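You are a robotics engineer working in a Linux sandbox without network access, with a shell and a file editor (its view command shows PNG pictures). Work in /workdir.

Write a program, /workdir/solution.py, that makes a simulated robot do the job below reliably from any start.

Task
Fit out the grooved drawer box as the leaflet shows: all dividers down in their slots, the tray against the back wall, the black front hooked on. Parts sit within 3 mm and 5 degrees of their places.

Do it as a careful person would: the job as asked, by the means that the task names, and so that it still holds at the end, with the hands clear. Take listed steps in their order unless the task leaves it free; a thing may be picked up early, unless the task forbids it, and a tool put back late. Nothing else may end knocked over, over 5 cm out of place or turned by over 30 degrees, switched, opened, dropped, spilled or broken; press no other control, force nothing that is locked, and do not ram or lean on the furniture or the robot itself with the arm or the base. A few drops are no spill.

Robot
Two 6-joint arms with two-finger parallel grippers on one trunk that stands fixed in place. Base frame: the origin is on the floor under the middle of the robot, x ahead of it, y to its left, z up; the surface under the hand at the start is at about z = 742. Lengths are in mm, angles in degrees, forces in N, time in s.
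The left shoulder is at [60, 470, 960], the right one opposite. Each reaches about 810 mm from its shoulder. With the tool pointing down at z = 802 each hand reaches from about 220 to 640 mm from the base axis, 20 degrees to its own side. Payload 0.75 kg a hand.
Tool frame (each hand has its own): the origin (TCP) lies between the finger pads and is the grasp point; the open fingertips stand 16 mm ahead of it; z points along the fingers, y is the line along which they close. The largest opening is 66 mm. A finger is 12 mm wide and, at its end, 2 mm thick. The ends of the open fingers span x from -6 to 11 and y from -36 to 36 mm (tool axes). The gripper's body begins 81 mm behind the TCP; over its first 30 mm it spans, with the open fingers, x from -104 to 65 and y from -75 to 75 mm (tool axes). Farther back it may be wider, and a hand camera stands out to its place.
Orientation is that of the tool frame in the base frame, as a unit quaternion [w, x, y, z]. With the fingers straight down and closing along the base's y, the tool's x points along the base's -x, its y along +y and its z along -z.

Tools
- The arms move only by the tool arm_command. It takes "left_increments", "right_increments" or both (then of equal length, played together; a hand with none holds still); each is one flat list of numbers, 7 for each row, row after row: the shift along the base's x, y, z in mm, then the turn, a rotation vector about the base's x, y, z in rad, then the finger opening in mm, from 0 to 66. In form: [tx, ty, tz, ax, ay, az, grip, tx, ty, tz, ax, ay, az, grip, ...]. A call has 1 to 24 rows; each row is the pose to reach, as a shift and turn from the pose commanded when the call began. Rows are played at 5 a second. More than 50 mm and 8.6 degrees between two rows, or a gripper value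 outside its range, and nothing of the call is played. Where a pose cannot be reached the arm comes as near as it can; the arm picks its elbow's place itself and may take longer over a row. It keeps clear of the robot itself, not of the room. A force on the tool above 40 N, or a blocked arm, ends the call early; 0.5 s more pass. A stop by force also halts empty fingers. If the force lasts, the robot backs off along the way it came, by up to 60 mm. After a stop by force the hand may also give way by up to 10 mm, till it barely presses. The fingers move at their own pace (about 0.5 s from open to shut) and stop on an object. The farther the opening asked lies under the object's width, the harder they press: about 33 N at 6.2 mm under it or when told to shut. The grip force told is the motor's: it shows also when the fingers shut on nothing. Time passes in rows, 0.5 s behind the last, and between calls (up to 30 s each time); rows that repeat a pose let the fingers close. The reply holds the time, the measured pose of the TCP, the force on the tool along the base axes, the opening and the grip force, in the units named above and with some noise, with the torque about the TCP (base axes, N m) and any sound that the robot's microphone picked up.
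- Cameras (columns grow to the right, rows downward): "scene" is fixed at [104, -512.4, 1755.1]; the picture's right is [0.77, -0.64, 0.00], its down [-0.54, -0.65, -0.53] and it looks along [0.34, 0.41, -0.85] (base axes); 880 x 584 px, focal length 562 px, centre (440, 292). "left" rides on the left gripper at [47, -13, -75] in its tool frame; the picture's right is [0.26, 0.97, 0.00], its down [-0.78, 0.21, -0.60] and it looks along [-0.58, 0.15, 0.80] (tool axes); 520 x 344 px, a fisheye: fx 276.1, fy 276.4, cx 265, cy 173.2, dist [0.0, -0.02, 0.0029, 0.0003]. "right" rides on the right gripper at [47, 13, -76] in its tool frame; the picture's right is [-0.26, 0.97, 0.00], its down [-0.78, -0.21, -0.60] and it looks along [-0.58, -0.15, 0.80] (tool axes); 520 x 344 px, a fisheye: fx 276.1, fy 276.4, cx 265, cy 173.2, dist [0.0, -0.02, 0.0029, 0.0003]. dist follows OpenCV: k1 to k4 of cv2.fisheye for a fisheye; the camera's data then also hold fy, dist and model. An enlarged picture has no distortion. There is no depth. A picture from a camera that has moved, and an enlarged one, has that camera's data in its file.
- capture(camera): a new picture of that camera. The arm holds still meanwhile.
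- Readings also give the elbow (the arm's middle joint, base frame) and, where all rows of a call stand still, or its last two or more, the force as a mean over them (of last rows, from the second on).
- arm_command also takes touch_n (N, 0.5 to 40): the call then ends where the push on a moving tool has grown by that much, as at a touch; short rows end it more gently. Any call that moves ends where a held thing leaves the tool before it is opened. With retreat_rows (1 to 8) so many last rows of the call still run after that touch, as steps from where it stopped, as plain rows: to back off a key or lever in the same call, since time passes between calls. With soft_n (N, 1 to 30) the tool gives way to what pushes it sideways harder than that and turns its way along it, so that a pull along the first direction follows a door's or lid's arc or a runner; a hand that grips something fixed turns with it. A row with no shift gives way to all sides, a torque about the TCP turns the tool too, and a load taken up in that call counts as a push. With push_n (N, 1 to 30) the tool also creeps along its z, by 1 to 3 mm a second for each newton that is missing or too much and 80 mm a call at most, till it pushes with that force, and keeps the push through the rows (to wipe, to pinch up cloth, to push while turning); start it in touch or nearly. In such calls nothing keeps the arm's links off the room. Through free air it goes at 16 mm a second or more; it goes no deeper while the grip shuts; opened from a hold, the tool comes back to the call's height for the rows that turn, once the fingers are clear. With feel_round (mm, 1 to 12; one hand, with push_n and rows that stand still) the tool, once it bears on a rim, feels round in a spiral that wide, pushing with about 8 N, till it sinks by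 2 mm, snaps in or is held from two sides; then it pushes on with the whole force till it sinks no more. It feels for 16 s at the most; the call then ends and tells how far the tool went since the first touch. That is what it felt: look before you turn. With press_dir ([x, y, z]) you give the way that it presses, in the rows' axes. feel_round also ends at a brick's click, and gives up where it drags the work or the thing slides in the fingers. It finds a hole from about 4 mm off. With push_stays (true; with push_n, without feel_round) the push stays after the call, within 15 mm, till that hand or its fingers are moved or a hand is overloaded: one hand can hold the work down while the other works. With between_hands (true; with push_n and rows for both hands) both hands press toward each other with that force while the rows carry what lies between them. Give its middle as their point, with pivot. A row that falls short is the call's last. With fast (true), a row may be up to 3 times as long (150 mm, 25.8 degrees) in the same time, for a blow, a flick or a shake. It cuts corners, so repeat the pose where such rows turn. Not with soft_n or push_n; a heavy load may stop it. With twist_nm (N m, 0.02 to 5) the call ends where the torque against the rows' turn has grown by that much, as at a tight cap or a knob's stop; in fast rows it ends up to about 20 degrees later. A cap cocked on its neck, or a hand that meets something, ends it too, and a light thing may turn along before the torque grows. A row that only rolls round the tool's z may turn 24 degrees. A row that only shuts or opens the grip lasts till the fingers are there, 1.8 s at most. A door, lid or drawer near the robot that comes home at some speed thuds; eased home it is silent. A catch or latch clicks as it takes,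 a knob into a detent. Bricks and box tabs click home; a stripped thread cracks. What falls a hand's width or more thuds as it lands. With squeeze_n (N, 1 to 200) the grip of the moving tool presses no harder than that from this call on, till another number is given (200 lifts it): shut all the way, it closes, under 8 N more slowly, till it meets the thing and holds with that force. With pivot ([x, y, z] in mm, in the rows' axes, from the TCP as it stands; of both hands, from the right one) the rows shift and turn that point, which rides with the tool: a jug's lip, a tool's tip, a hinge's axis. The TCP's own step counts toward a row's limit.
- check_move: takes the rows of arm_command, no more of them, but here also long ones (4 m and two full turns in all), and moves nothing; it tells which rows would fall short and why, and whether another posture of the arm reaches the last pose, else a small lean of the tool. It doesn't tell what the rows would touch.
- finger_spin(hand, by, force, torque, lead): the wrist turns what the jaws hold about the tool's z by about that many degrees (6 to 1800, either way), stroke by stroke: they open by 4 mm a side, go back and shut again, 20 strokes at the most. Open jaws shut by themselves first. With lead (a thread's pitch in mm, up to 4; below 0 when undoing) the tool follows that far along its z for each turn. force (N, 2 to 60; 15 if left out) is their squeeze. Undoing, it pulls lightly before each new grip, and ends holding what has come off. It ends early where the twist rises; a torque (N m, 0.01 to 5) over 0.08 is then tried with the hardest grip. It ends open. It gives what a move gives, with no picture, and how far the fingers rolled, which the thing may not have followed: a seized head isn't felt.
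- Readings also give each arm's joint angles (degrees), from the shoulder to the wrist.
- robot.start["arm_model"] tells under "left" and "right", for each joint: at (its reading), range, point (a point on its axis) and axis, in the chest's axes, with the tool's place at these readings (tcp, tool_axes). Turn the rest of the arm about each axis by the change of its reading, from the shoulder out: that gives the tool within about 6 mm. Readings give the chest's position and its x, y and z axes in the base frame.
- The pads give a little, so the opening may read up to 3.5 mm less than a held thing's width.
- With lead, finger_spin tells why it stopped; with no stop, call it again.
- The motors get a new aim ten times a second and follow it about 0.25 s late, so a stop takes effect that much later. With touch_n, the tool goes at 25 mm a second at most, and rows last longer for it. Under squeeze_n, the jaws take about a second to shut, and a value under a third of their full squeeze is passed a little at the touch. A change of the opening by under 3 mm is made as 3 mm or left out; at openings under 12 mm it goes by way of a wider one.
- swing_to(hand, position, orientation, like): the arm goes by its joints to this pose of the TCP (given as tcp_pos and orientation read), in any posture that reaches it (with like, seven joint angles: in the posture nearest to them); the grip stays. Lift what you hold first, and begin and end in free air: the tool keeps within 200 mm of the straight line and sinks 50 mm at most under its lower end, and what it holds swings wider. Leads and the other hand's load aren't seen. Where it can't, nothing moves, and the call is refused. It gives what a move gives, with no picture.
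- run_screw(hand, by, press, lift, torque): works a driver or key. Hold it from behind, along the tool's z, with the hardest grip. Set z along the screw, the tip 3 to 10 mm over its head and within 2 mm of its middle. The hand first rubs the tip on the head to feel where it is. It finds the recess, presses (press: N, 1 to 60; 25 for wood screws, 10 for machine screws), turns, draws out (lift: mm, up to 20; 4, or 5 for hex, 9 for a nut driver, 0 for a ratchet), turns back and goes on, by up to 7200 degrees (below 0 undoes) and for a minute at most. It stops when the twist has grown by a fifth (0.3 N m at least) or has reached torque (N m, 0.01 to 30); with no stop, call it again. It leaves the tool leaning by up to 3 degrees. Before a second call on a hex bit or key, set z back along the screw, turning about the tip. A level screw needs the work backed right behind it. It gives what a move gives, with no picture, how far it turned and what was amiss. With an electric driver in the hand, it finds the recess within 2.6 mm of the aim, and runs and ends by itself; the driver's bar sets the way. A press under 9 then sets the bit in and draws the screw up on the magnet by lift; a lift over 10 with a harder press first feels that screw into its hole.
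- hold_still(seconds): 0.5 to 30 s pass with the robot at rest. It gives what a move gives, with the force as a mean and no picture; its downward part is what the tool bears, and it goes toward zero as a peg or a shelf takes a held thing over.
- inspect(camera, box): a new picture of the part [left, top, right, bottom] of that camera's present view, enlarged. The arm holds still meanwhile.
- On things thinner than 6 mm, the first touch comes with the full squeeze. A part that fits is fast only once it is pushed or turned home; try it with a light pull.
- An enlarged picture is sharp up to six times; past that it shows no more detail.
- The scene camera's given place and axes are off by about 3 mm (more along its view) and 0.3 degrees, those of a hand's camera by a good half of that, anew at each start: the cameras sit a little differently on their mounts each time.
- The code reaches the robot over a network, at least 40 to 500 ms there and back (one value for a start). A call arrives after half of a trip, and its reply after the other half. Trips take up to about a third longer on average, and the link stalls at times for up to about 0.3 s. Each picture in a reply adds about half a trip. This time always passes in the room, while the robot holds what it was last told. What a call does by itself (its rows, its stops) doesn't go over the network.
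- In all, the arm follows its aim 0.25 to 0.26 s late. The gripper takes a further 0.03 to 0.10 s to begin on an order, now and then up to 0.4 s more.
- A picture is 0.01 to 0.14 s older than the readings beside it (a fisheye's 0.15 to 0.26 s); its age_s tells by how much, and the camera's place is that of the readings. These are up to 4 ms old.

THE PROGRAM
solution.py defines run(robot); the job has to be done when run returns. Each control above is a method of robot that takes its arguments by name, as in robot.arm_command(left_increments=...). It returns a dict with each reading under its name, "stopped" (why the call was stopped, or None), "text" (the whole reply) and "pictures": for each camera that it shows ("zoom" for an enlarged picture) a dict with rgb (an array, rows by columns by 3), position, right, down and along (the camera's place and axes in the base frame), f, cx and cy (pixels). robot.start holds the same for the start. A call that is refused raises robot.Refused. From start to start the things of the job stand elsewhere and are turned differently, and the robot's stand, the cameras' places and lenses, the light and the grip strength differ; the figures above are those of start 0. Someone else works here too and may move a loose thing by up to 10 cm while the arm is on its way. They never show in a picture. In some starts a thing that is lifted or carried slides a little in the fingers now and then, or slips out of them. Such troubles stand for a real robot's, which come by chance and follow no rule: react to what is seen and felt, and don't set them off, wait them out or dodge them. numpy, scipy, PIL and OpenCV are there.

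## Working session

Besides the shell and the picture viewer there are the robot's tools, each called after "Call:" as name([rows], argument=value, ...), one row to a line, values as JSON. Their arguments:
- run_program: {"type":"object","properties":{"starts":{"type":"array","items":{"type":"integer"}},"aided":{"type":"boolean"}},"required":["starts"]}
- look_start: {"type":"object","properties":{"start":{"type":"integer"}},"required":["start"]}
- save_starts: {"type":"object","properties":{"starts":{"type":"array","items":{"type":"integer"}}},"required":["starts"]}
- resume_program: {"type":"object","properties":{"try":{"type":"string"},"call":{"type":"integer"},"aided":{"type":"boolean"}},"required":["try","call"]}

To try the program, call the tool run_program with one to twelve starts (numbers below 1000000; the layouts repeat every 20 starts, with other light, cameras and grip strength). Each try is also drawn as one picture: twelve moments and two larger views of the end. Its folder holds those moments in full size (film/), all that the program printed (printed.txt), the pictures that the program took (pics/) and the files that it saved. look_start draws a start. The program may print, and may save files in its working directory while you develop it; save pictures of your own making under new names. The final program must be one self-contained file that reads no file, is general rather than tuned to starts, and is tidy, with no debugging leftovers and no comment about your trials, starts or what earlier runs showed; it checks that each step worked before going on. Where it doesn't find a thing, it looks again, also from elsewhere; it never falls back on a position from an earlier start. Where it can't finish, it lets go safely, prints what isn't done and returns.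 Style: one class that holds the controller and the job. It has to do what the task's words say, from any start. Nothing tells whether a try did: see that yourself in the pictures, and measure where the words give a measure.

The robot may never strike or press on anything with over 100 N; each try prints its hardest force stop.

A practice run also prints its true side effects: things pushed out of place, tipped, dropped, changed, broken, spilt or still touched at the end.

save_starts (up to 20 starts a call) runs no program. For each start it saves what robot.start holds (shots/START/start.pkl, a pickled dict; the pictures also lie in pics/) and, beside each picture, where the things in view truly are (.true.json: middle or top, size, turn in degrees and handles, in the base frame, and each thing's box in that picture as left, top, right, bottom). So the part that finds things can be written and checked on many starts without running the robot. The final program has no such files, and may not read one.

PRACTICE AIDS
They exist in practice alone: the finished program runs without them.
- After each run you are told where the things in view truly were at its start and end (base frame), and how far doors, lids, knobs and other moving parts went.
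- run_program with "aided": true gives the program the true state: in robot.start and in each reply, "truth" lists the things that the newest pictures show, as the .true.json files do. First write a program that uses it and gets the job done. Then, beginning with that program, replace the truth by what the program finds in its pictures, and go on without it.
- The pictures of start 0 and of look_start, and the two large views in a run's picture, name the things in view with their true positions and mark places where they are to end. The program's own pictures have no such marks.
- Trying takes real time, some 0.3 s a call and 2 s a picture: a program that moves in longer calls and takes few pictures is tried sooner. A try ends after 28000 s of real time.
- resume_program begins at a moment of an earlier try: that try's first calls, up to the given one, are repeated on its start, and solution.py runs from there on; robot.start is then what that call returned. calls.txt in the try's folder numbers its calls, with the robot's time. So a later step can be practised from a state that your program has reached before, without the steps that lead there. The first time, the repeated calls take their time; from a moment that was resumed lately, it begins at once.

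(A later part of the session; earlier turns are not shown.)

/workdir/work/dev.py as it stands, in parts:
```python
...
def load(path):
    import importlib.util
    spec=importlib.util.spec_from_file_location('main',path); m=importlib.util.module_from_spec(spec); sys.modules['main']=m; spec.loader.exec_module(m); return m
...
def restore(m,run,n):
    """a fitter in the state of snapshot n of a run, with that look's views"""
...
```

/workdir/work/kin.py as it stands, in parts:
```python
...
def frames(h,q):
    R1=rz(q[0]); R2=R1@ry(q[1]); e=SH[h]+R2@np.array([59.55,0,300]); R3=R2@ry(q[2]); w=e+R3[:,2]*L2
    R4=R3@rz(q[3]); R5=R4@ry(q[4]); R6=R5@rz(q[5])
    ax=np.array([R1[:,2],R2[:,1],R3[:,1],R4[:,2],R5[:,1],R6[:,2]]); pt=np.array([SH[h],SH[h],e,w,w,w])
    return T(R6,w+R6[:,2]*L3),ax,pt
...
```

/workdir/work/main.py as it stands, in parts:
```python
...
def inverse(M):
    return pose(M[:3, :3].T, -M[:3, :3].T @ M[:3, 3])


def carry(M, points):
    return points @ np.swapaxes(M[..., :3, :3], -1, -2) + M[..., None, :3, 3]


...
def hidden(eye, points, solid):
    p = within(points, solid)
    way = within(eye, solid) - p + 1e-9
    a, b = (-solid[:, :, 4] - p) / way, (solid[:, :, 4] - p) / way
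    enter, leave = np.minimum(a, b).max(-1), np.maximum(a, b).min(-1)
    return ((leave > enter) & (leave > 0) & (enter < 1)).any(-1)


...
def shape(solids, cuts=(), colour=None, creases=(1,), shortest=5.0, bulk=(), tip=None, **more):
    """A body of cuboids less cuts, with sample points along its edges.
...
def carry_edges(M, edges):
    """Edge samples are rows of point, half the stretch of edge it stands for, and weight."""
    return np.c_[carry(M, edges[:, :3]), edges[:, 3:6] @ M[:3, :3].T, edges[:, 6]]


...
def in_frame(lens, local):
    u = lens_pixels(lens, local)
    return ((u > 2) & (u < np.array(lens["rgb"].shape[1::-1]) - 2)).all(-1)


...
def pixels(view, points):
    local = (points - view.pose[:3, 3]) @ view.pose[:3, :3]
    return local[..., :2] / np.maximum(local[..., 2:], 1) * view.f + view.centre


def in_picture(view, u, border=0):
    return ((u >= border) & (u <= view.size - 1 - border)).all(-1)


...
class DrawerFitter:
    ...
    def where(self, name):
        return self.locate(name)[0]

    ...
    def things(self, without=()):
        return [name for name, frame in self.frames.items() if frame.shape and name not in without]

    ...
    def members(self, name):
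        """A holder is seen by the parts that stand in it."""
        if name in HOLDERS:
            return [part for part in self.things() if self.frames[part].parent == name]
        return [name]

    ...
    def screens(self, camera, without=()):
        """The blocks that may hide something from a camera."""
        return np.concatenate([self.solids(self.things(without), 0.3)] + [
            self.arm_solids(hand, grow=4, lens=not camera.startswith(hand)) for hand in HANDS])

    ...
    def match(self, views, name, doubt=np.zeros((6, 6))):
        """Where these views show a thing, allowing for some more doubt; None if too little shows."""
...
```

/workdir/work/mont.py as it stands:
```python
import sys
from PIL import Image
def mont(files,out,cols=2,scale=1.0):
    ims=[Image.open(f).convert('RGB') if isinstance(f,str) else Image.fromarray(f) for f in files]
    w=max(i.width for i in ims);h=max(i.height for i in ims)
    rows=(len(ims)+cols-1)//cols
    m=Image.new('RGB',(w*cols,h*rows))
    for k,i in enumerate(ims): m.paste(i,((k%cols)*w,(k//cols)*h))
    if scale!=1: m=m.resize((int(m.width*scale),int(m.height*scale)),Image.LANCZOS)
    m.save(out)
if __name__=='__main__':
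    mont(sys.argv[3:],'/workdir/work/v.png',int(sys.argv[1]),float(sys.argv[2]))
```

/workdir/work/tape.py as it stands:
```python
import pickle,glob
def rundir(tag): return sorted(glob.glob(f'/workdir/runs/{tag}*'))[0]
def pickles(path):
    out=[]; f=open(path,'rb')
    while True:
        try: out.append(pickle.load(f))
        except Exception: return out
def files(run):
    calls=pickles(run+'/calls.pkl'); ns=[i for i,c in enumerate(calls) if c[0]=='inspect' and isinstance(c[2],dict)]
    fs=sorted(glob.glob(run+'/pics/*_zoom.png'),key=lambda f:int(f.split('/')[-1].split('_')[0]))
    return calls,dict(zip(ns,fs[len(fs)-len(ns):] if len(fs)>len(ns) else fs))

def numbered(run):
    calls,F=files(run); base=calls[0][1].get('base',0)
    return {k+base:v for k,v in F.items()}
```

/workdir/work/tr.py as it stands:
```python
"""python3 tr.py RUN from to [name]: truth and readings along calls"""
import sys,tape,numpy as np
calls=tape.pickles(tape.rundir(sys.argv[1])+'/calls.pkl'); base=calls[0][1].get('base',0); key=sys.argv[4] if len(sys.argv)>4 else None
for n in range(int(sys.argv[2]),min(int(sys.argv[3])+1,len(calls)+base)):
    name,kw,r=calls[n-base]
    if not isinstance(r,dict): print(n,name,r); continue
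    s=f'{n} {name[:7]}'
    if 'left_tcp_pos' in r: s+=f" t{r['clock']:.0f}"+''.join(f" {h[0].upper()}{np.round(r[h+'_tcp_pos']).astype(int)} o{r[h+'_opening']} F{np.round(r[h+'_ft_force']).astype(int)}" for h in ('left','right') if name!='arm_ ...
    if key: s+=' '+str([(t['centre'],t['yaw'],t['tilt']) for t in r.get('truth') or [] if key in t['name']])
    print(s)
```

View /workdir/work/v.png

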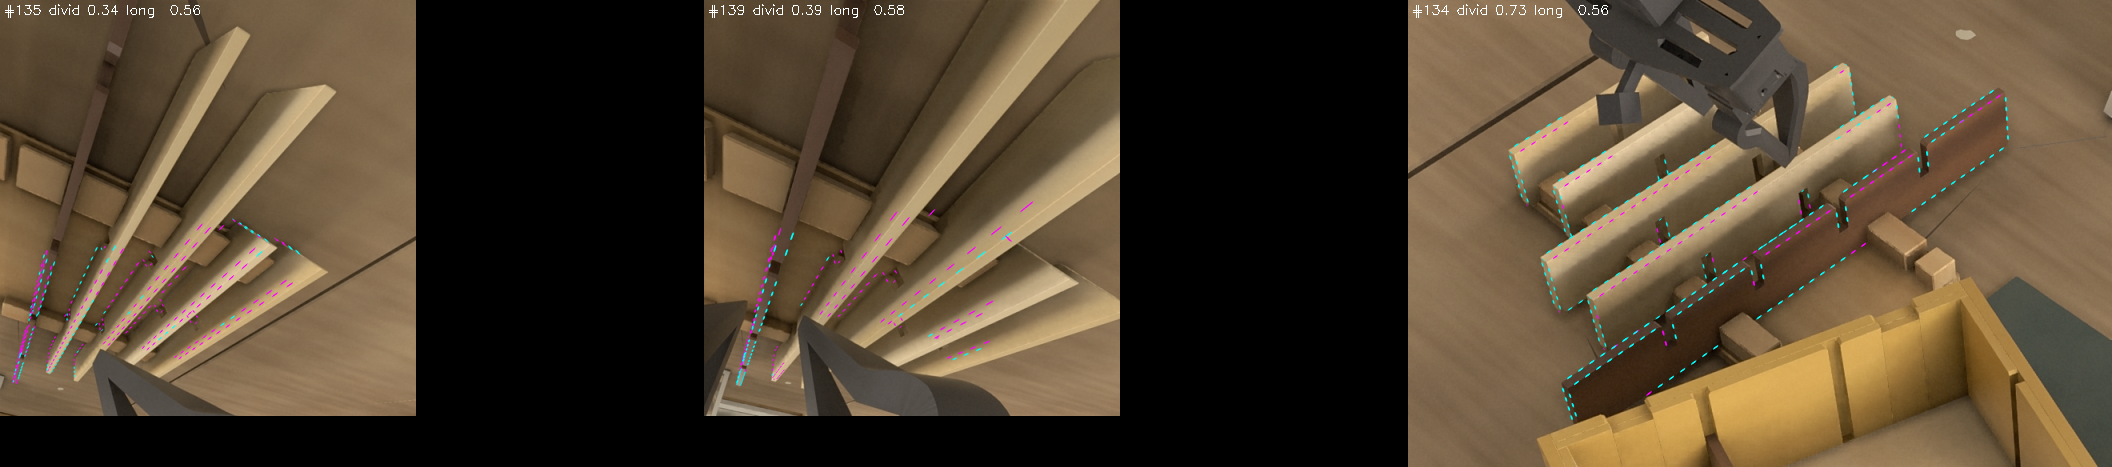

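```bash
cd /workdir/work; cat > q1.py <<'E'
import sys,dev,numpy as np
m=dev.load('main.py')
f,views,names=dev.restore(m,'022_start86',134)
v=views[1]; print(v.camera,names)
for n in f.things(): print(n,f.where(n)[:3,3].round(0),end='; ')
print('\nmount',f.frames['left camera'].local[:3,3], np.degrees(f.frames['left joints'].local))
e=np.concatenate([m.carry_edges(f.where(p),f.frames[p].shape.edges) for p in f.members('divider rack')])
eye=v.pose; print(len(e), m.in_frame(f.lenses[v.camera],m.carry(m.inverse(eye),e[:,:3])).sum())
S=f.screens(v.camera,f.members('divider rack'))
print([int(m.hidden(eye[:3,3],e[:,:3],S[k:k+1]).sum()) for k in range(len(S))])
print(m.in_picture(v,m.pixels(v,e[:,:3])).sum(), v.size, v.f, v.centre)
E
python3 q1.py
```

```text
left camera ['divider rack', 'long divider 2']
box [389.  20. 742.]; tray [ 567. -454.  740.]; divider rack [546. 329. 740.]; front holder [ 483. -246.  740.]; small holder [ 356. -417.  740.]; long divider 1 [354.  32. 750.]; long divider 2 [545. 266. 748.]; cross divider 1 [546. 308. 748.]; cross divider 2 [547. 350. 748.]; short divider 1 [548. 392. 748.]; short divider 2 [549. 434. 748.]; tray divider 1 [ 363. -438.  748.]; tray divider 2 [ 349. -396.  748.]; front [ 483. -246.  748.]; 
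mount [ 46.62  -9.76 -76.03] [-0.84  0.09 -0.28  0.18  0.1  -2.13]
730 552
[0, 0, 0, 0, 0, 0, 0, 0, 0, 0, 34, 46, 0, 0, 0, 0, 0, 0, 0, 0, 0, 0, 0, 0, 0, 0, 0, 0, 0, 0, 0, 0, 0, 0, 0, 0, 0, 0, 29, 0, 32, 0, 36, 0, 8, 0, 0, 0, 0, 0, 0, 0, 0, 0, 0, 0, 0, 0, 0, 0, 0, 0, 0, 0, 0]
697 [520 520] 220.2 [ 47.1 471.5]
```

```bash
cd /workdir/work; sed -n 1,26p ../runs/022_start86/log.txt | cut -c1-120; python3 fits.py 022_start86 10 14 15 21 22 -s 0.7
```

```text
[0 t0] travel left [ 262.  564. 1020.]
[0 t0] anchor left
[4 t13] travel right [  79. -692. 1020.]
[4 t13] anchor right
[9 t32] find box divider rack front holder tray small holder
    #11s box: 0.80 n512 d[-1.7  2.1  5. ][-0.3  0.1 -0.2]
      side box 33.6
    #12s divider rack: 0.74 n577 d[-1.7  0.5 -0.6][ 0.  -0.1 -1.8]
    #12s divider rack: 0.46 n526 d[ 1.9 -0.1 -0.3][ 0.   0.  -1.8]
    #13s front holder: 0.40 n140 d[1.1 1.4 0.7][-0.2  0.   0. ]
    #13s front holder: 0.54 n172 d[-0.8 -1.1  0.3][0.2 0.1 0.1]
    #14s front holder: 0.43 n125 d[32.1  0.9  0.4][-0.1 -0.1 -0. ]
    #14s front holder: 0.57 n167 d[-30.6  -0.1   0.7][0.2 0.  0.1]
    #15s front holder: 0.37 n150 d[-21.4   0.3   0.4][-0.2  0.1  0. ]
    #15s front holder: 0.52 n171 d[21.7  0.   0.3][ 0.2 -0.   0.1]
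    #16s tray: 0.69 n244 d[ 1.4  0.3 -0.1][-0.   0.1 -0.7]
    #17s small holder: 0.82 n92 d[-2.5 -1.5  0. ][0.  0.  2.9]
    #17s small holder: 0.82 n91 d[2.5 1.4 0. ][-0.  -0.   2.9]
[17 t32] scout ('left', 'right') [[ 260. -680.  765.]
 [ 260. -660.  765. [1.  1.  1.  ... 0.3 0.3 0.3]
[17 t32] travel left [ 426.   78. 1147.]
    #22l front holder: 0.36 n125 d[-17.3  -6.8  -8.7][ 0.8 -0.4 -0.9]
    #22l front holder: 0.59 n95 d[-32.1  -3.1   6.4][ 0.7  0.2 -1. ]
[23 t70] place long divider 1
[23 t70] drag 11 to [389.  21.] -110
[23 t70] travel left [498. 127. 918.] True
```

View /workdir/work/v.png

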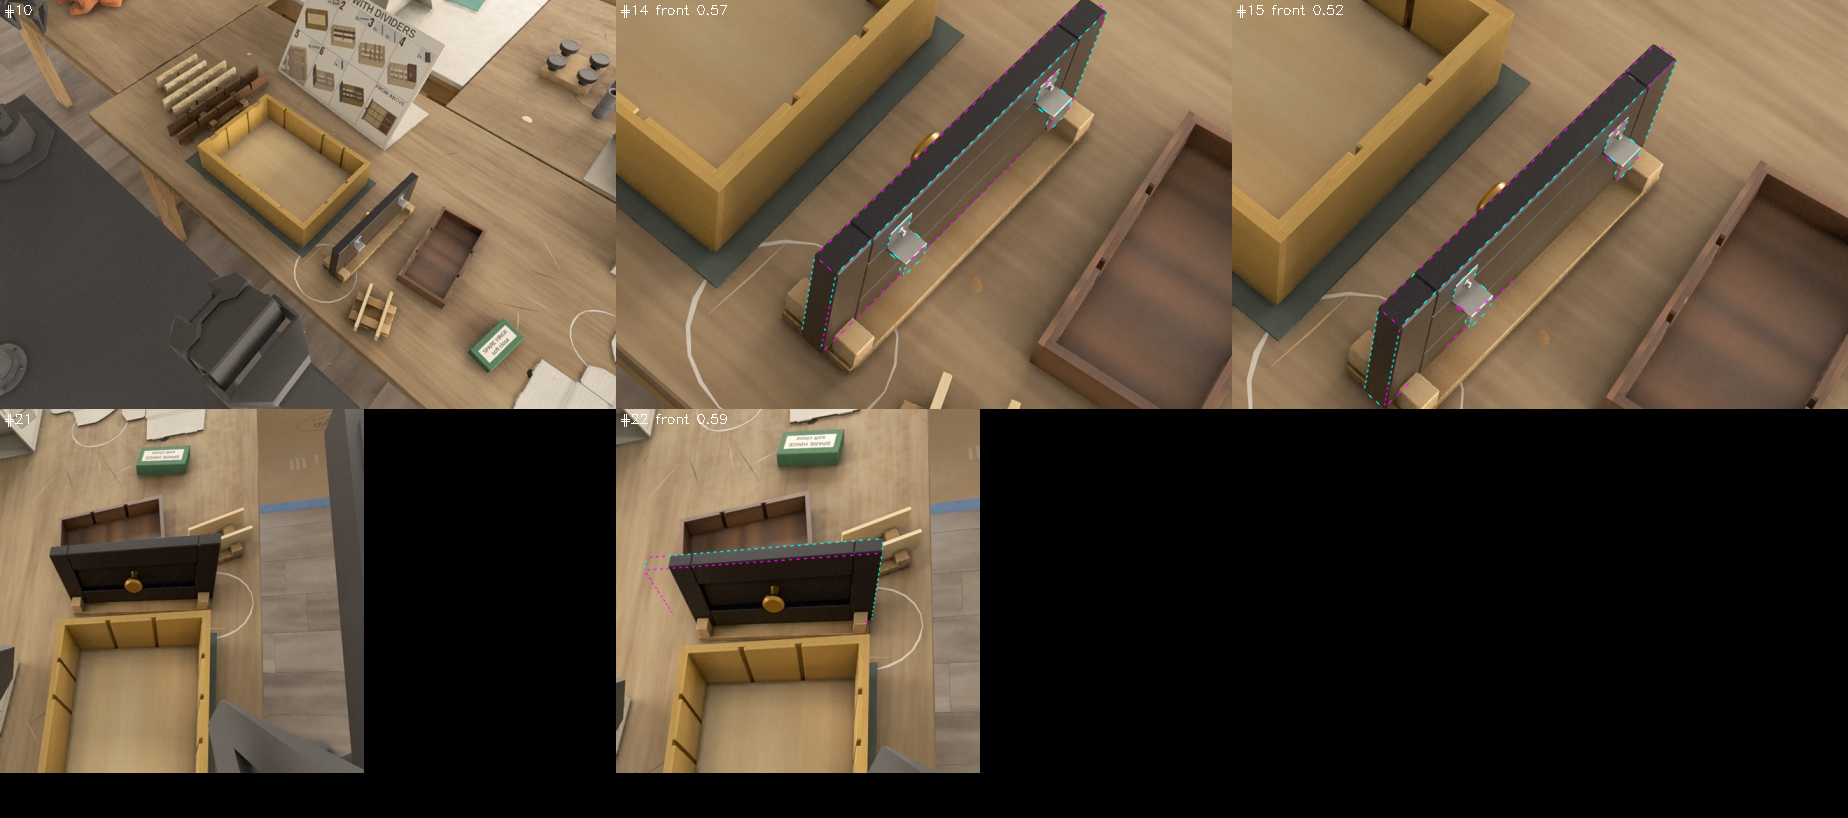

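```bash
cd /workdir/work; python3 fits.py 022_start86 14 -s 2; grep -h "s front holder: " ../runs/0[12]*/log.txt | awk '{print $4}' | sort | uniq -c | awk '{printf "%s:%s ",$2,$1}'
```

```text
0.12:1 0.13:1 0.14:1 0.17:1 0.18:1 0.20:4 0.22:1 0.25:1 0.26:1 0.27:1 0.32:3 0.35:2 0.36:3 0.37:2 0.38:1 0.40:3 0.43:3 0.44:6 0.45:6 0.47:1 0.50:1 0.51:1 0.52:5 0.53:1 0.54:2 0.55:1 0.57:2 0.59:2 0.70:3 0.72:3 0.74:1 0.75:2 0.76:7 0.77:2 0.78:3 0.79:6 0.80:6 0.81:5 0.82:4 0.83:5 0.84:2 0.85:3 0.87:2 0.88:3 hidden:7 
```

View /workdir/work/v.png

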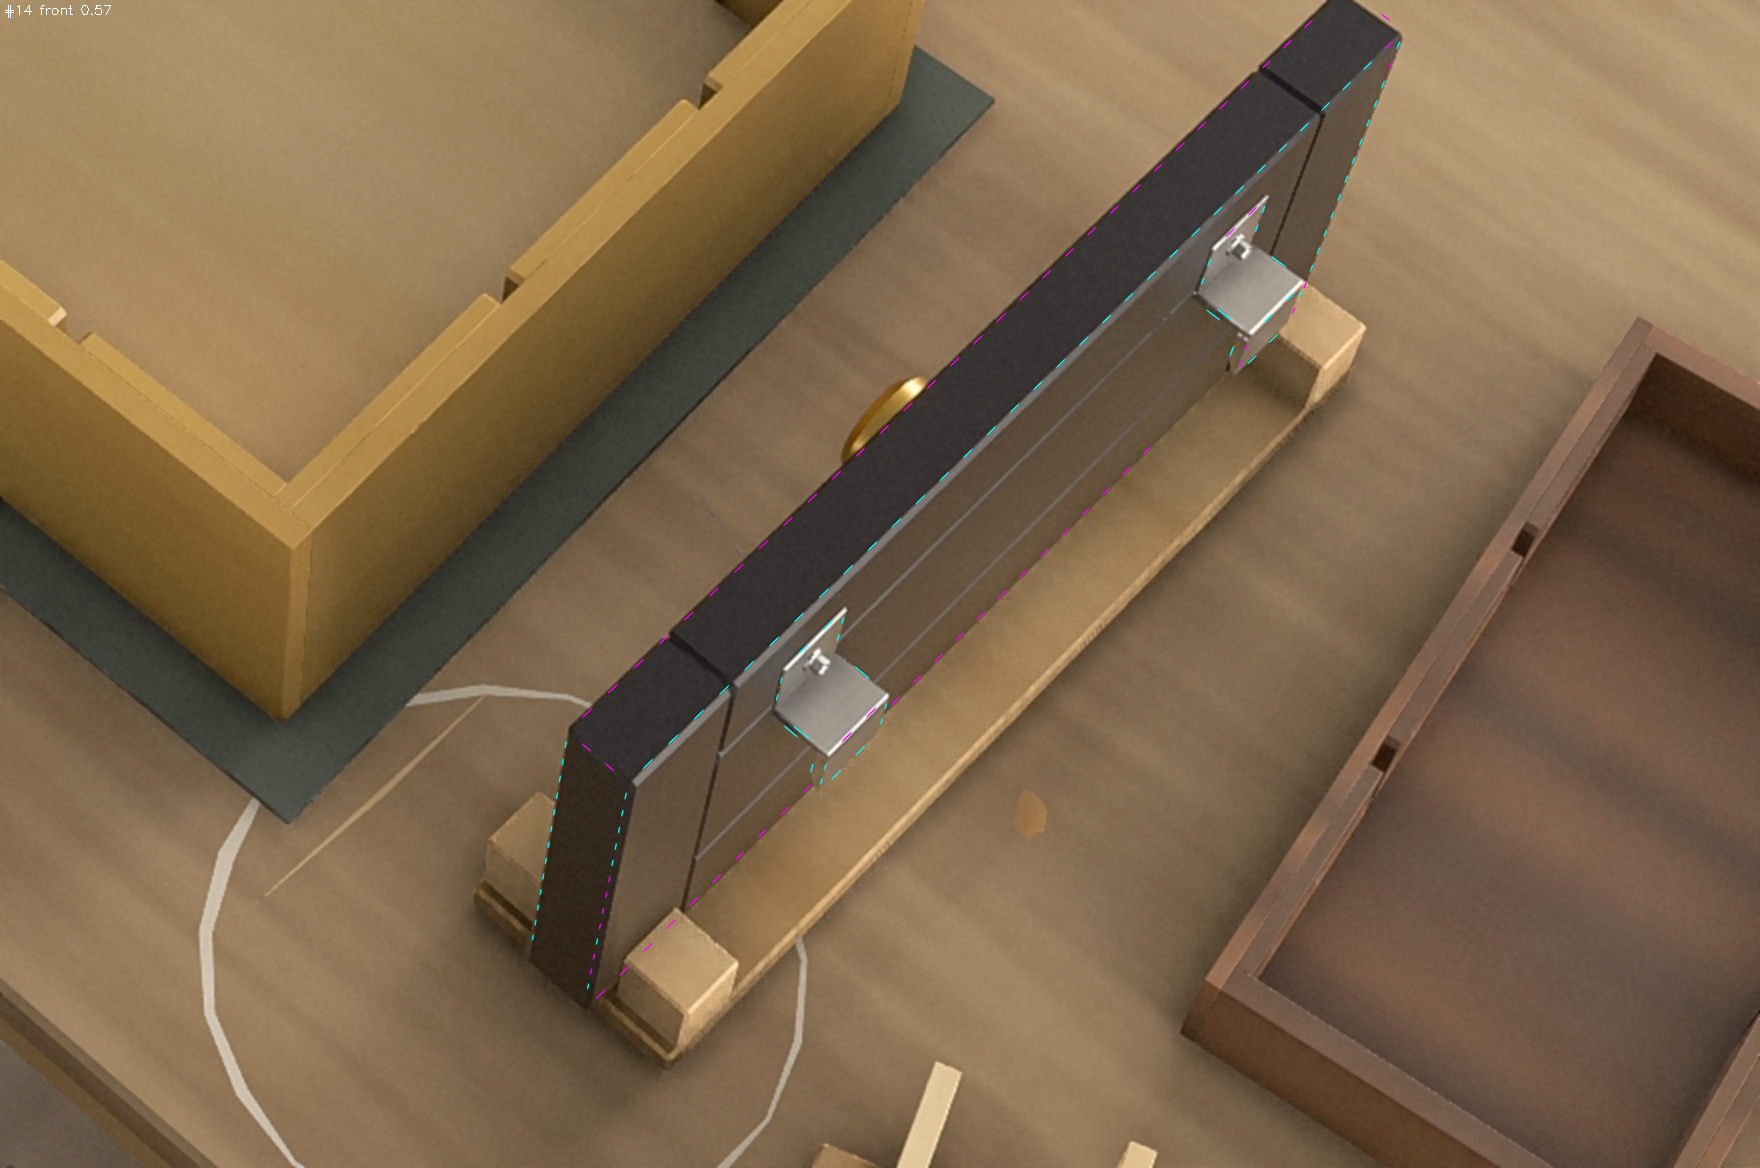

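```bash
cd /workdir/work; cat > hist.py <<'E'
import sys,re,glob,collections,numpy as np
D=collections.defaultdict(list)
for pat in sys.argv[1:]:
  for p in glob.glob(f'/workdir/runs/{pat}*/log.txt'):
    rows=[]
    for l in open(p):
        m=re.match(r'    ((?:#\d+[lrs] )+)([a-z 12]+?)( wide| arm)?: (\d\.\d\d) n(\d+)',l)
        if m:
            cams=''.join(sorted(set('s' if c=='s' else 'h' for c in re.findall(r'\d([lrs])',m[1])))); key=(m[1],m[2]); s=float(m[4])
            if rows and rows[-1][0]==key: rows[-1][2]=max(rows[-1][2],s)
            else: rows.append([key,cams,s])
    for key,cams,s in rows: D[(re.sub(r' [12]$','',key[1]),cams)].append(s)
for k,v in sorted(D.items()): print(f'{k[0]:15s}{k[1]:3s}',len(v),np.histogram(v,[0,.35,.4,.45,.5,.55,.6,.7,1])[0])
E
python3 hist.py 020 019 018
```

```text
box            h   1263 [  0   0   1   3  17  44 228 970]
box            s   1004 [   0    0    0    0    0    0    4 1000]
cross divider  h   55 [ 0  0  0  0  0  0  4 51]
cross divider  hs  199 [  0   0   0   0   0   0   6 193]
divider rack   h   120 [ 0  1  1  8 13 15 23 59]
divider rack   s   76 [ 0  0  0  1  1  2  7 65]
front          h   21 [0 0 1 0 2 6 9 3]
front          hs  58 [ 0  0  0  0  2  3 36 17]
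front holder   h   26 [4 2 4 1 8 3 4 0]
front holder   s   32 [ 0  5  3  0  0  0  0 24]
long divider   h   46 [ 0  0  0  5  6 10  9 16]
long divider   hs  210 [  0   0   2   1   0   5  15 187]
short divider  h   72 [ 0  0  0  0  0  0  3 69]
short divider  hs  171 [  0   0   0   0   0   2  11 158]
small holder   h   41 [ 4  3  0  0  1  0  0 33]
small holder   s   38 [ 8  0  0  0  0  0  2 28]
tray           h   41 [ 0  0  0  1  2  0 24 14]
tray           hs  174 [  0   0   0   0   1   1  17 155]
tray           s   25 [ 6  0  0  0  0  1  0 18]
tray divider   h   40 [ 0  0  0  0  0  1  2 37]
tray divider   hs  118 [  1   0   0   0   0   0   6 111]
```

```bash
cd /workdir/work; grep "DROP\|seek ->\|any_grip\|meeting\|hand_over\|pick\|STOP" ../runs/022_start84/log.txt ../runs/022_start90/log.txt ../runs/022_start93/log.txt -h | cut -c1-170; python3 tr.py 022_start84 95 97 long;  python3 tr.py 022_start90 668 670 front; python3 - <<'E'
from PIL import Image
import glob
ims=[Image.open(f'/workdir/runs/022_start{s}/film.png').crop((0,600,640,1000)) for s in (84,90)]
o=Image.new('RGB',(1280,400)); [o.paste(i,(640*k,0)) for k,i in enumerate(ims)]; o.save('v.png')
E
grep "#" ../runs/022_start84/log.txt | tail -3;  grep "#" ../runs/022_start90/log.txt | tail -3
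```

```text
[54 t136] pick long divider 1
   pick -> left 1.0s
[67 t0] DROP long divider 1 [426. 174. 912.]
   seek -> box True [388. 174. 760.] tilt 153 truth long divider [457.0, 256.0, 765.0] 90 13.4s
[106 t245] pick long divider 1
[47 t119] pick long divider 1
   pick -> left 1.3s
[110 t225] pick long divider 2
   pick -> left 1.8s
[170 t315] pick cross divider 1
   pick -> left 1.6s
[234 t403] pick cross divider 2
   pick -> left 1.7s
[257 t0] DROP cross divider 2 [343.  45. 848.]
   seek -> box False [344.  45. 772.] tilt 0 truth cross divider [343.0, 48.0, 771.0] 0 3.4s
[273 t482] pick short divider 1
   pick -> left 0.7s
[291 t0] DROP short divider 1 [425. 157. 887.]
   seek -> box True [391. 158. 816.] tilt 24 truth short divider [389.0, 161.0, 816.0] 24 4.8s
[309 t577] pick short divider 1
   pick -> left 2.0s
[369 t703] pick short divider 2
   pick -> left 1.3s
[463 t883] pick tray
   pick -> right 1.1s
[528 t1002] pick tray divider 1
   pick -> right 1.6s
[581 t1108] pick tray divider 2
   pick -> right 1.6s
[624 t1189] pick front
   pick -> None 0.8s
[631 t1205] pick front
   pick -> right 0.8s
[645 t0] DROP front [ 349. -207.  870.]
   seek -> box True [ 367. -336.  771.] tilt 88 truth hook-on drawer front [365.0, -335.0, 771.0] 94 7.6s
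[668 t1302] pick front
[50 t134] pick long divider 1
   pick -> left 1.0s
[114 t251] pick long divider 2
   pick -> left 1.3s
[177 t345] pick cross divider 1
   pick -> left 1.4s
[263 t469] pick cross divider 2
   pick -> left 1.4s
[328 t557] pick short divider 1
   pick -> left 1.0s
[383 t642] pick short divider 2
   pick -> left 1.5s
[401 t0] DROP short divider 2 [519.  82. 853.]
   seek -> box True [504.  76. 796.] tilt 88 truth short divider [505.0, 76.0, 796.0] 88 3.9s
[417 t717] pick short divider 2
   any_grip left cost 4.0 tip [-21.  -9.  21.] z [ 0. -1. -0.] w 42.0 0.5s
   pick -> left 1.3s
[428 t739] hand_over short divider 2 left
   meeting at [330. -45. 975.] tip [49.  0. 23.] z [ 0.  0. -1.] w 6.0 tools [ 0.   -0.71 -0.71] [ 0.    0.71 -0.71] 0.7s
   meeting at [330. -45. 975.] tip [49.  0. 23.] z [ 0.  0. -1.] w 6.0 tools [-0.   -0.71 -0.71] [ 0.    0.71 -0.71] 0.5s
   hand_over -> right 6.3s
[455 t806] hand_over short divider 2 right
   meeting at [343.  60. 974.] tip [-49.   0.  23.] z [ 0.34  0.   -0.94] w 6.0 tools [ 0.64 -0.   -0.77] [ 0.34 -0.   -0.94] 0.5s
   meeting at [343.  60. 974.] tip [-49.   0.  23.] z [ 0.34  0.   -0.94] w 6.0 tools [ 0.65 -0.01 -0.76] [ 0.34 -0.   -0.94] 0.5s
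   hand_over -> left 6.2s
[563 t1022] pick tray
   pick -> right 1.2s
[631 t1144] pick tray divider 1
   pick -> right 1.0s
[647 t0] DROP tray divider 1 [276. -80. 878.]
   seek -> box True [279. -81. 824.] tilt 162 truth tray divider [279.0, -80.0, 824.0] 18 3.4s
[663 t1221] pick tray divider 1
   any_grip right cost 4.2 tip [-7.  0. 14.] z [0. 0. 1.] w 6.0 0.6s
   pick -> right 1.2s
[676 t1247] hand_over tray divider 1 right
   meeting at [404. -72. 990.] tip [ 0.  0. 12.] z [-0.34  0.   -0.94] w 6.0 tools [-0.34  0.94 -0.  ] [ 0. -1.  0.] 0.4s
   meeting at [340. -68. 990.] tip [ 0.  0. 12.] z [-0.34  0.   -0.94] w 6.0 tools [-0.76  0.64 -0.01] [ 0.94 -0.34 -0.  ] 0.4s
   hand_over -> right 4.2s
[702 t1316] hand_over tray divider 1 right
   meeting at [338. -70. 990.] tip [ 0.  0. 12.] z [-0.34  0.   -0.94] w 6.0 tools [-0.63  0.78 -0.  ] [ 0.87 -0.5  -0.  ] 0.5s
   meeting at [402.  47. 990.] tip [ 0.  0. 12.] z [ 0.34  0.   -0.94] w 6.0 tools [-0.17  0.99 -0.  ] [-0.17 -0.98 -0.  ] 0.6s
   hand_over -> left 5.0s
[766 t1466] pick tray divider 2
   pick -> right 0.7s
[863 t1678] pick front
   pick -> None 1.3s
[870 t1697] pick front
   pick -> right 0.8s
95 arm_com t224 L[ 320  294 1257] o65.9 F[ 8 -4 11] [([457.0, 256.0, 765.0], -13.0, 90), ([483.0, 289.0, 769.0], -9.0, 0)]
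96 arm_com t230 L[ 300  365 1241] o65.9 F[ 6 -4  9] [([457.0, 256.0, 765.0], -13.0, 90), ([483.0, 289.0, 769.0], -9.0, 0)]
97 arm_com t233 L[ 288  389 1233] o65.9 F[-2  0  0] [([457.0, 256.0, 765.0], -13.0, 90), ([483.0, 289.0, 769.0], -9.0, 0)]
668 hold_st t1302 L[ 265  132 1237] o65.9 F[-1  0  0] R[ 176 -266 1278] o65.9 F[0 4 2] [([365.0, -335.0, 769.0], -12.0, 92)]
669 arm_com t1310 L[ 365  335 1137] o65.9 F[ 8 -3  3] [([365.0, -335.0, 769.0], -12.0, 92)]
670 arm_com t1315 L[ 302  529 1046] o65.9 F[7 2 2] [([365.0, -335.0, 769.0], -12.0, 92)]
    #100l #101r #102s long divider 1: 0.47 n348 d[-5.2  0.5 -0.1][ 1.   0.7 -0.1]
    #100l #101r long divider 1: 0.54 n154 d[ 4.2 -2.2 -7.5][ 0.4  1.5 -1.5]
    #100l #101r long divider 1: 0.48 n156 d[3.5 2.  3.6][-1.1 -2.2  1.5]
    #665l #666r #667s front: 0.16 n530 d[-13.1  -0.2  -2.9][19.6 -0.4 -1.6]
    #665l #666r #667s front: 0.33 n462 d[-1.7  0.8  3. ][ 0.1  0.7 -0.3]
    #665l #666r #667s front: 0.68 n386 d[ 2.5  3.3 -6.1][ 6.4 -5.2  0.3]
```

View /workdir/work/v.png

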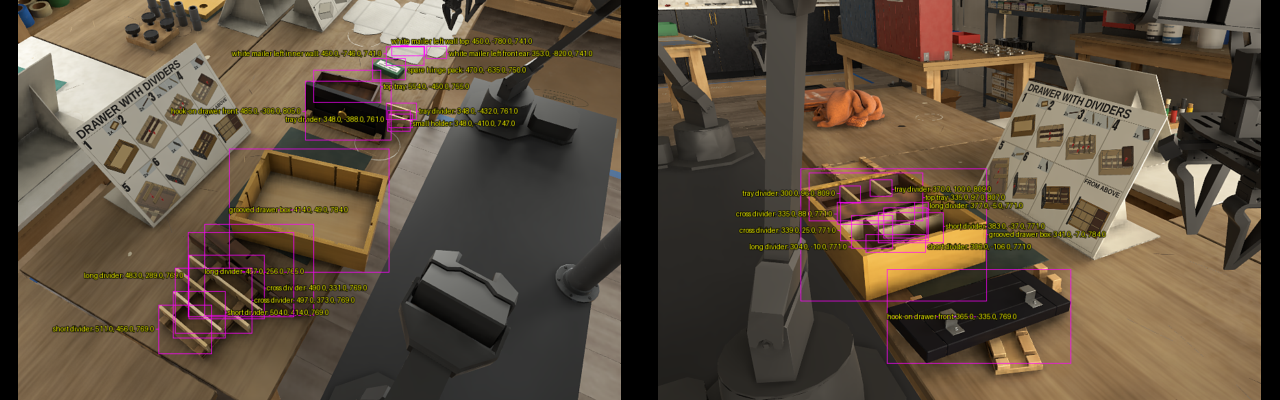

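```bash
cd /workdir/work; sed -n '/DROP/,$p' ../runs/022_start84/log.txt | grep "#" | sed 's/long divider 1//' | cut -c1-45 | awk '{printf "%s|", $0} NR%4==0{print ""}' | sed 's/  */ /g'; grep -B3 -A12 "pick front" ../runs/022_start90/log.txt | head -24 | cut -c1-130
```

```text
 #79l box: 0.71 n415 d[ 3.7 -2.3 0.1][-0.| #80r box: 0.72 n369 d[-1.4 3.1 0.2][ 0.| #81s box: 0.75 n235 d[-0. -0. -0.][ 0. -0| #79l divider rack: 0.55 n235 d[-0.1 0.4 |
 #79l divider rack wide: 0.54 n238 d[0.1 0| #80r divider rack: 0.62 n407 d[ 0.3 -0. | #81s divider rack: 0.45 n267 d[-0. 0. | #81s divider rack wide: 0.43 n268 d[-0.9 |
 #79l front holder: hidden| #80r front holder: hidden| #81s front holder: hidden| #79l small holder: hidden|
 #80r small holder: hidden| #81s small holder: hidden| #79l #80r #81s : 0.14 n310 d[20.8 0.2 0| #79l #80r #81s : 0.05 n201 d[ 0.1 -0.1 -0|
 #79l #80r #81s : 0.53 n340 d[0.9 0.4 0.1]| #79l #80r #81s : 0.31 n331 d[0.8 2.7 0.4]| #79l #80r #81s : 0.32 n282 d[-12.9 -0.5 | #79l #80r #81s : 0.24 n341 d[-11.9 4.8 |
 #79l #80r #81s : 0.36 n240 d[16.5 -0.2 -0| #79l #80r #81s : 0.30 n191 d[ 5.6 -3.3 2| #79l #80r #81s : 0.33 n206 d[-1.7 3.9 0| #79l #80r #81s : 0.32 n187 d[-0.1 -2.1 -0|
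 #79l #80r #81s : 0.46 n277 d[-3.4 4.3 -0| #79l #80r #81s : 0.37 n278 d[ 5.9 -5.1 0| #88l box: 0.75 n317 d[-1.5 1.4 1.5][0.1| #89r box: 0.74 n376 d[-0.5 -0.9 0.5][-0.|
 #90s box: 0.74 n245 d[ 0. -0. 0.][ 0. 0| #88l divider rack: 0.29 n20 d[ 0.2 -0. -| #88l divider rack wide: 0.51 n40 d[-16.7 | #89r divider rack: 0.24 n411 d[ 0.1 3.4 |
 #89r divider rack wide: 0.61 n407 d[15.9 | #90s divider rack: 0.51 n298 d[-0.2 0.6 | #90s divider rack wide: 0.52 n298 d[-0.3 | #88l front holder: hidden|
 #89r front holder: hidden| #90s front holder: hidden| #88l small holder: hidden| #89r small holder: hidden|
 #90s small holder: hidden| #88l #89r #90s : 0.15 n306 d[19.7 -0.3 0| #88l #89r #90s : 0.05 n179 d[-0.1 -0. -0| #88l #89r #90s : 0.42 n327 d[ 0.1 -2.2 -0|
 #88l #89r #90s : 0.27 n283 d[0. 5.2 0.3]| #88l #89r #90s : 0.44 n272 d[-3.7 -1.5 0| #88l #89r #90s : 0.35 n309 d[-1.3 -0.4 -0| #88l #89r #90s : 0.54 n299 d[0.6 3. 0.1]|
 #88l #89r #90s : 0.48 n305 d[0.2 1.3 0.2]| #88l #89r #90s : 0.41 n159 d[21.7 -4.2 -0| #88l #89r #90s : 0.23 n221 d[-7.2 4.2 1| #88l #89r #90s : 0.42 n304 d[3.1 1.5 0.1]|
 #88l #89r #90s : 0.31 n304 d[3.4 0.8 0.2]| #100l box: 0.69 n447 d[-1.2 -1.2 -0.9][-0| #101r box: 0.80 n441 d[-1.2 0.5 1.1][-0| #102s box: hidden|
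 #100l divider rack: 0.56 n190 d[ 0.1 -0.3| #101r divider rack: 0.59 n270 d[0.2 0.1 0| #102s divider rack: 0.57 n401 d[-0.1 0.1| #100l front holder: hidden|
 #101r front holder: hidden| #102s front holder: hidden| #100l small holder: 0.67 n24 d[-0.6 0.2 | #101r small holder: hidden|
 #102s small holder: hidden| #100l #101r #102s : 0.18 n300 d[23.7 0.9| #100l #101r : 0.07 n220 d[0. 0.1 0.1][-0| #100l #101r #102s : 0.53 n355 d[-6.9 -5. |
 #100l #101r #102s : 0.41 n332 d[-8. 6.3| #100l #101r : 0.49 n132 d[-0.7 0.4 -6.4]| #100l #101r : 0.61 n139 d[-5.6 -0.2 5.1]| #100l #101r #102s : 0.50 n280 d[-10.7 0|
 #100l #101r #102s : 0.40 n294 d[-14.8 0| #100l #101r #102s : 0.50 n386 d[-3.5 0.4| #100l #101r #102s : 0.47 n348 d[-5.2 0.5| #100l #101r : 0.54 n154 d[ 4.2 -2.2 -7.5]|
 #100l #101r : 0.48 n156 d[3.5 2. 3.6][-1|    [624] ends tray divider 2 [ 0.6 -0.4  0. ] [ 0.6 -0.5 -0. ] roll 0.3 grip [-6.8  1.1 76.6] p30.0 r0.1 y0.0 F[0.4, 0.6, -0.6]
   insert -> None 5.0s
[624 t1189] place front
[624 t1189] pick front
[625 t1192] travel right [ 410. -286.  952.] True
    #629s front holder: 0.83 n112 d[ 0.1  0.2 -0.1][ 0. -0. -0.]
    #630r front holder: 0.48 n72 d[-0.3 -1.1 -0.2][-0.2  0.  -0.2]
    #630r front holder wide: 0.50 n71 d[-0.6 -0.6  0. ][ 0.   0.  -0.4]
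    #629s #630r front: 0.65 n183 d[-0.  -0.1 -0. ][-0.1 -0.   0. ]
      side front 10.0
   pick -> None 0.8s
[631 t1205] pick front
[631 t1205] travel right [ 413. -285.  952.] True
    #633s front holder: 0.77 n148 d[-0.1 -0.3  0.2][0. 0. 0.]
    #634r front holder: 0.66 n98 d[-0.4 -0.   0.4][-0.1  0.1  0.1]
    #633s #634r front: 0.71 n228 d[-0.1 -0.  -0. ][-0. -0.  0.]
      side front 28.8
    #638r front holder: 0.61 n69 d[ 0.1 -0.4  0.2][-0.   0.1 -0. ]
    #638r front: 0.63 n69 d[0.  0.  0.1][ 0.  -0.1 -0. ]
    [639] settle True [0.9 1.  1.1] [ 0.26 -0.45 -0.12] F[-0.2, -0.4, -1.8]
    [640] settle True [0.3 0.5 1.1] [ 0.21 -0.34  0.01] F[-3.9, -1.2, -1.4]
    [641] jaws right 18.6 26.9N
   pick -> right 0.8s
[642 t1223] insert front right
```

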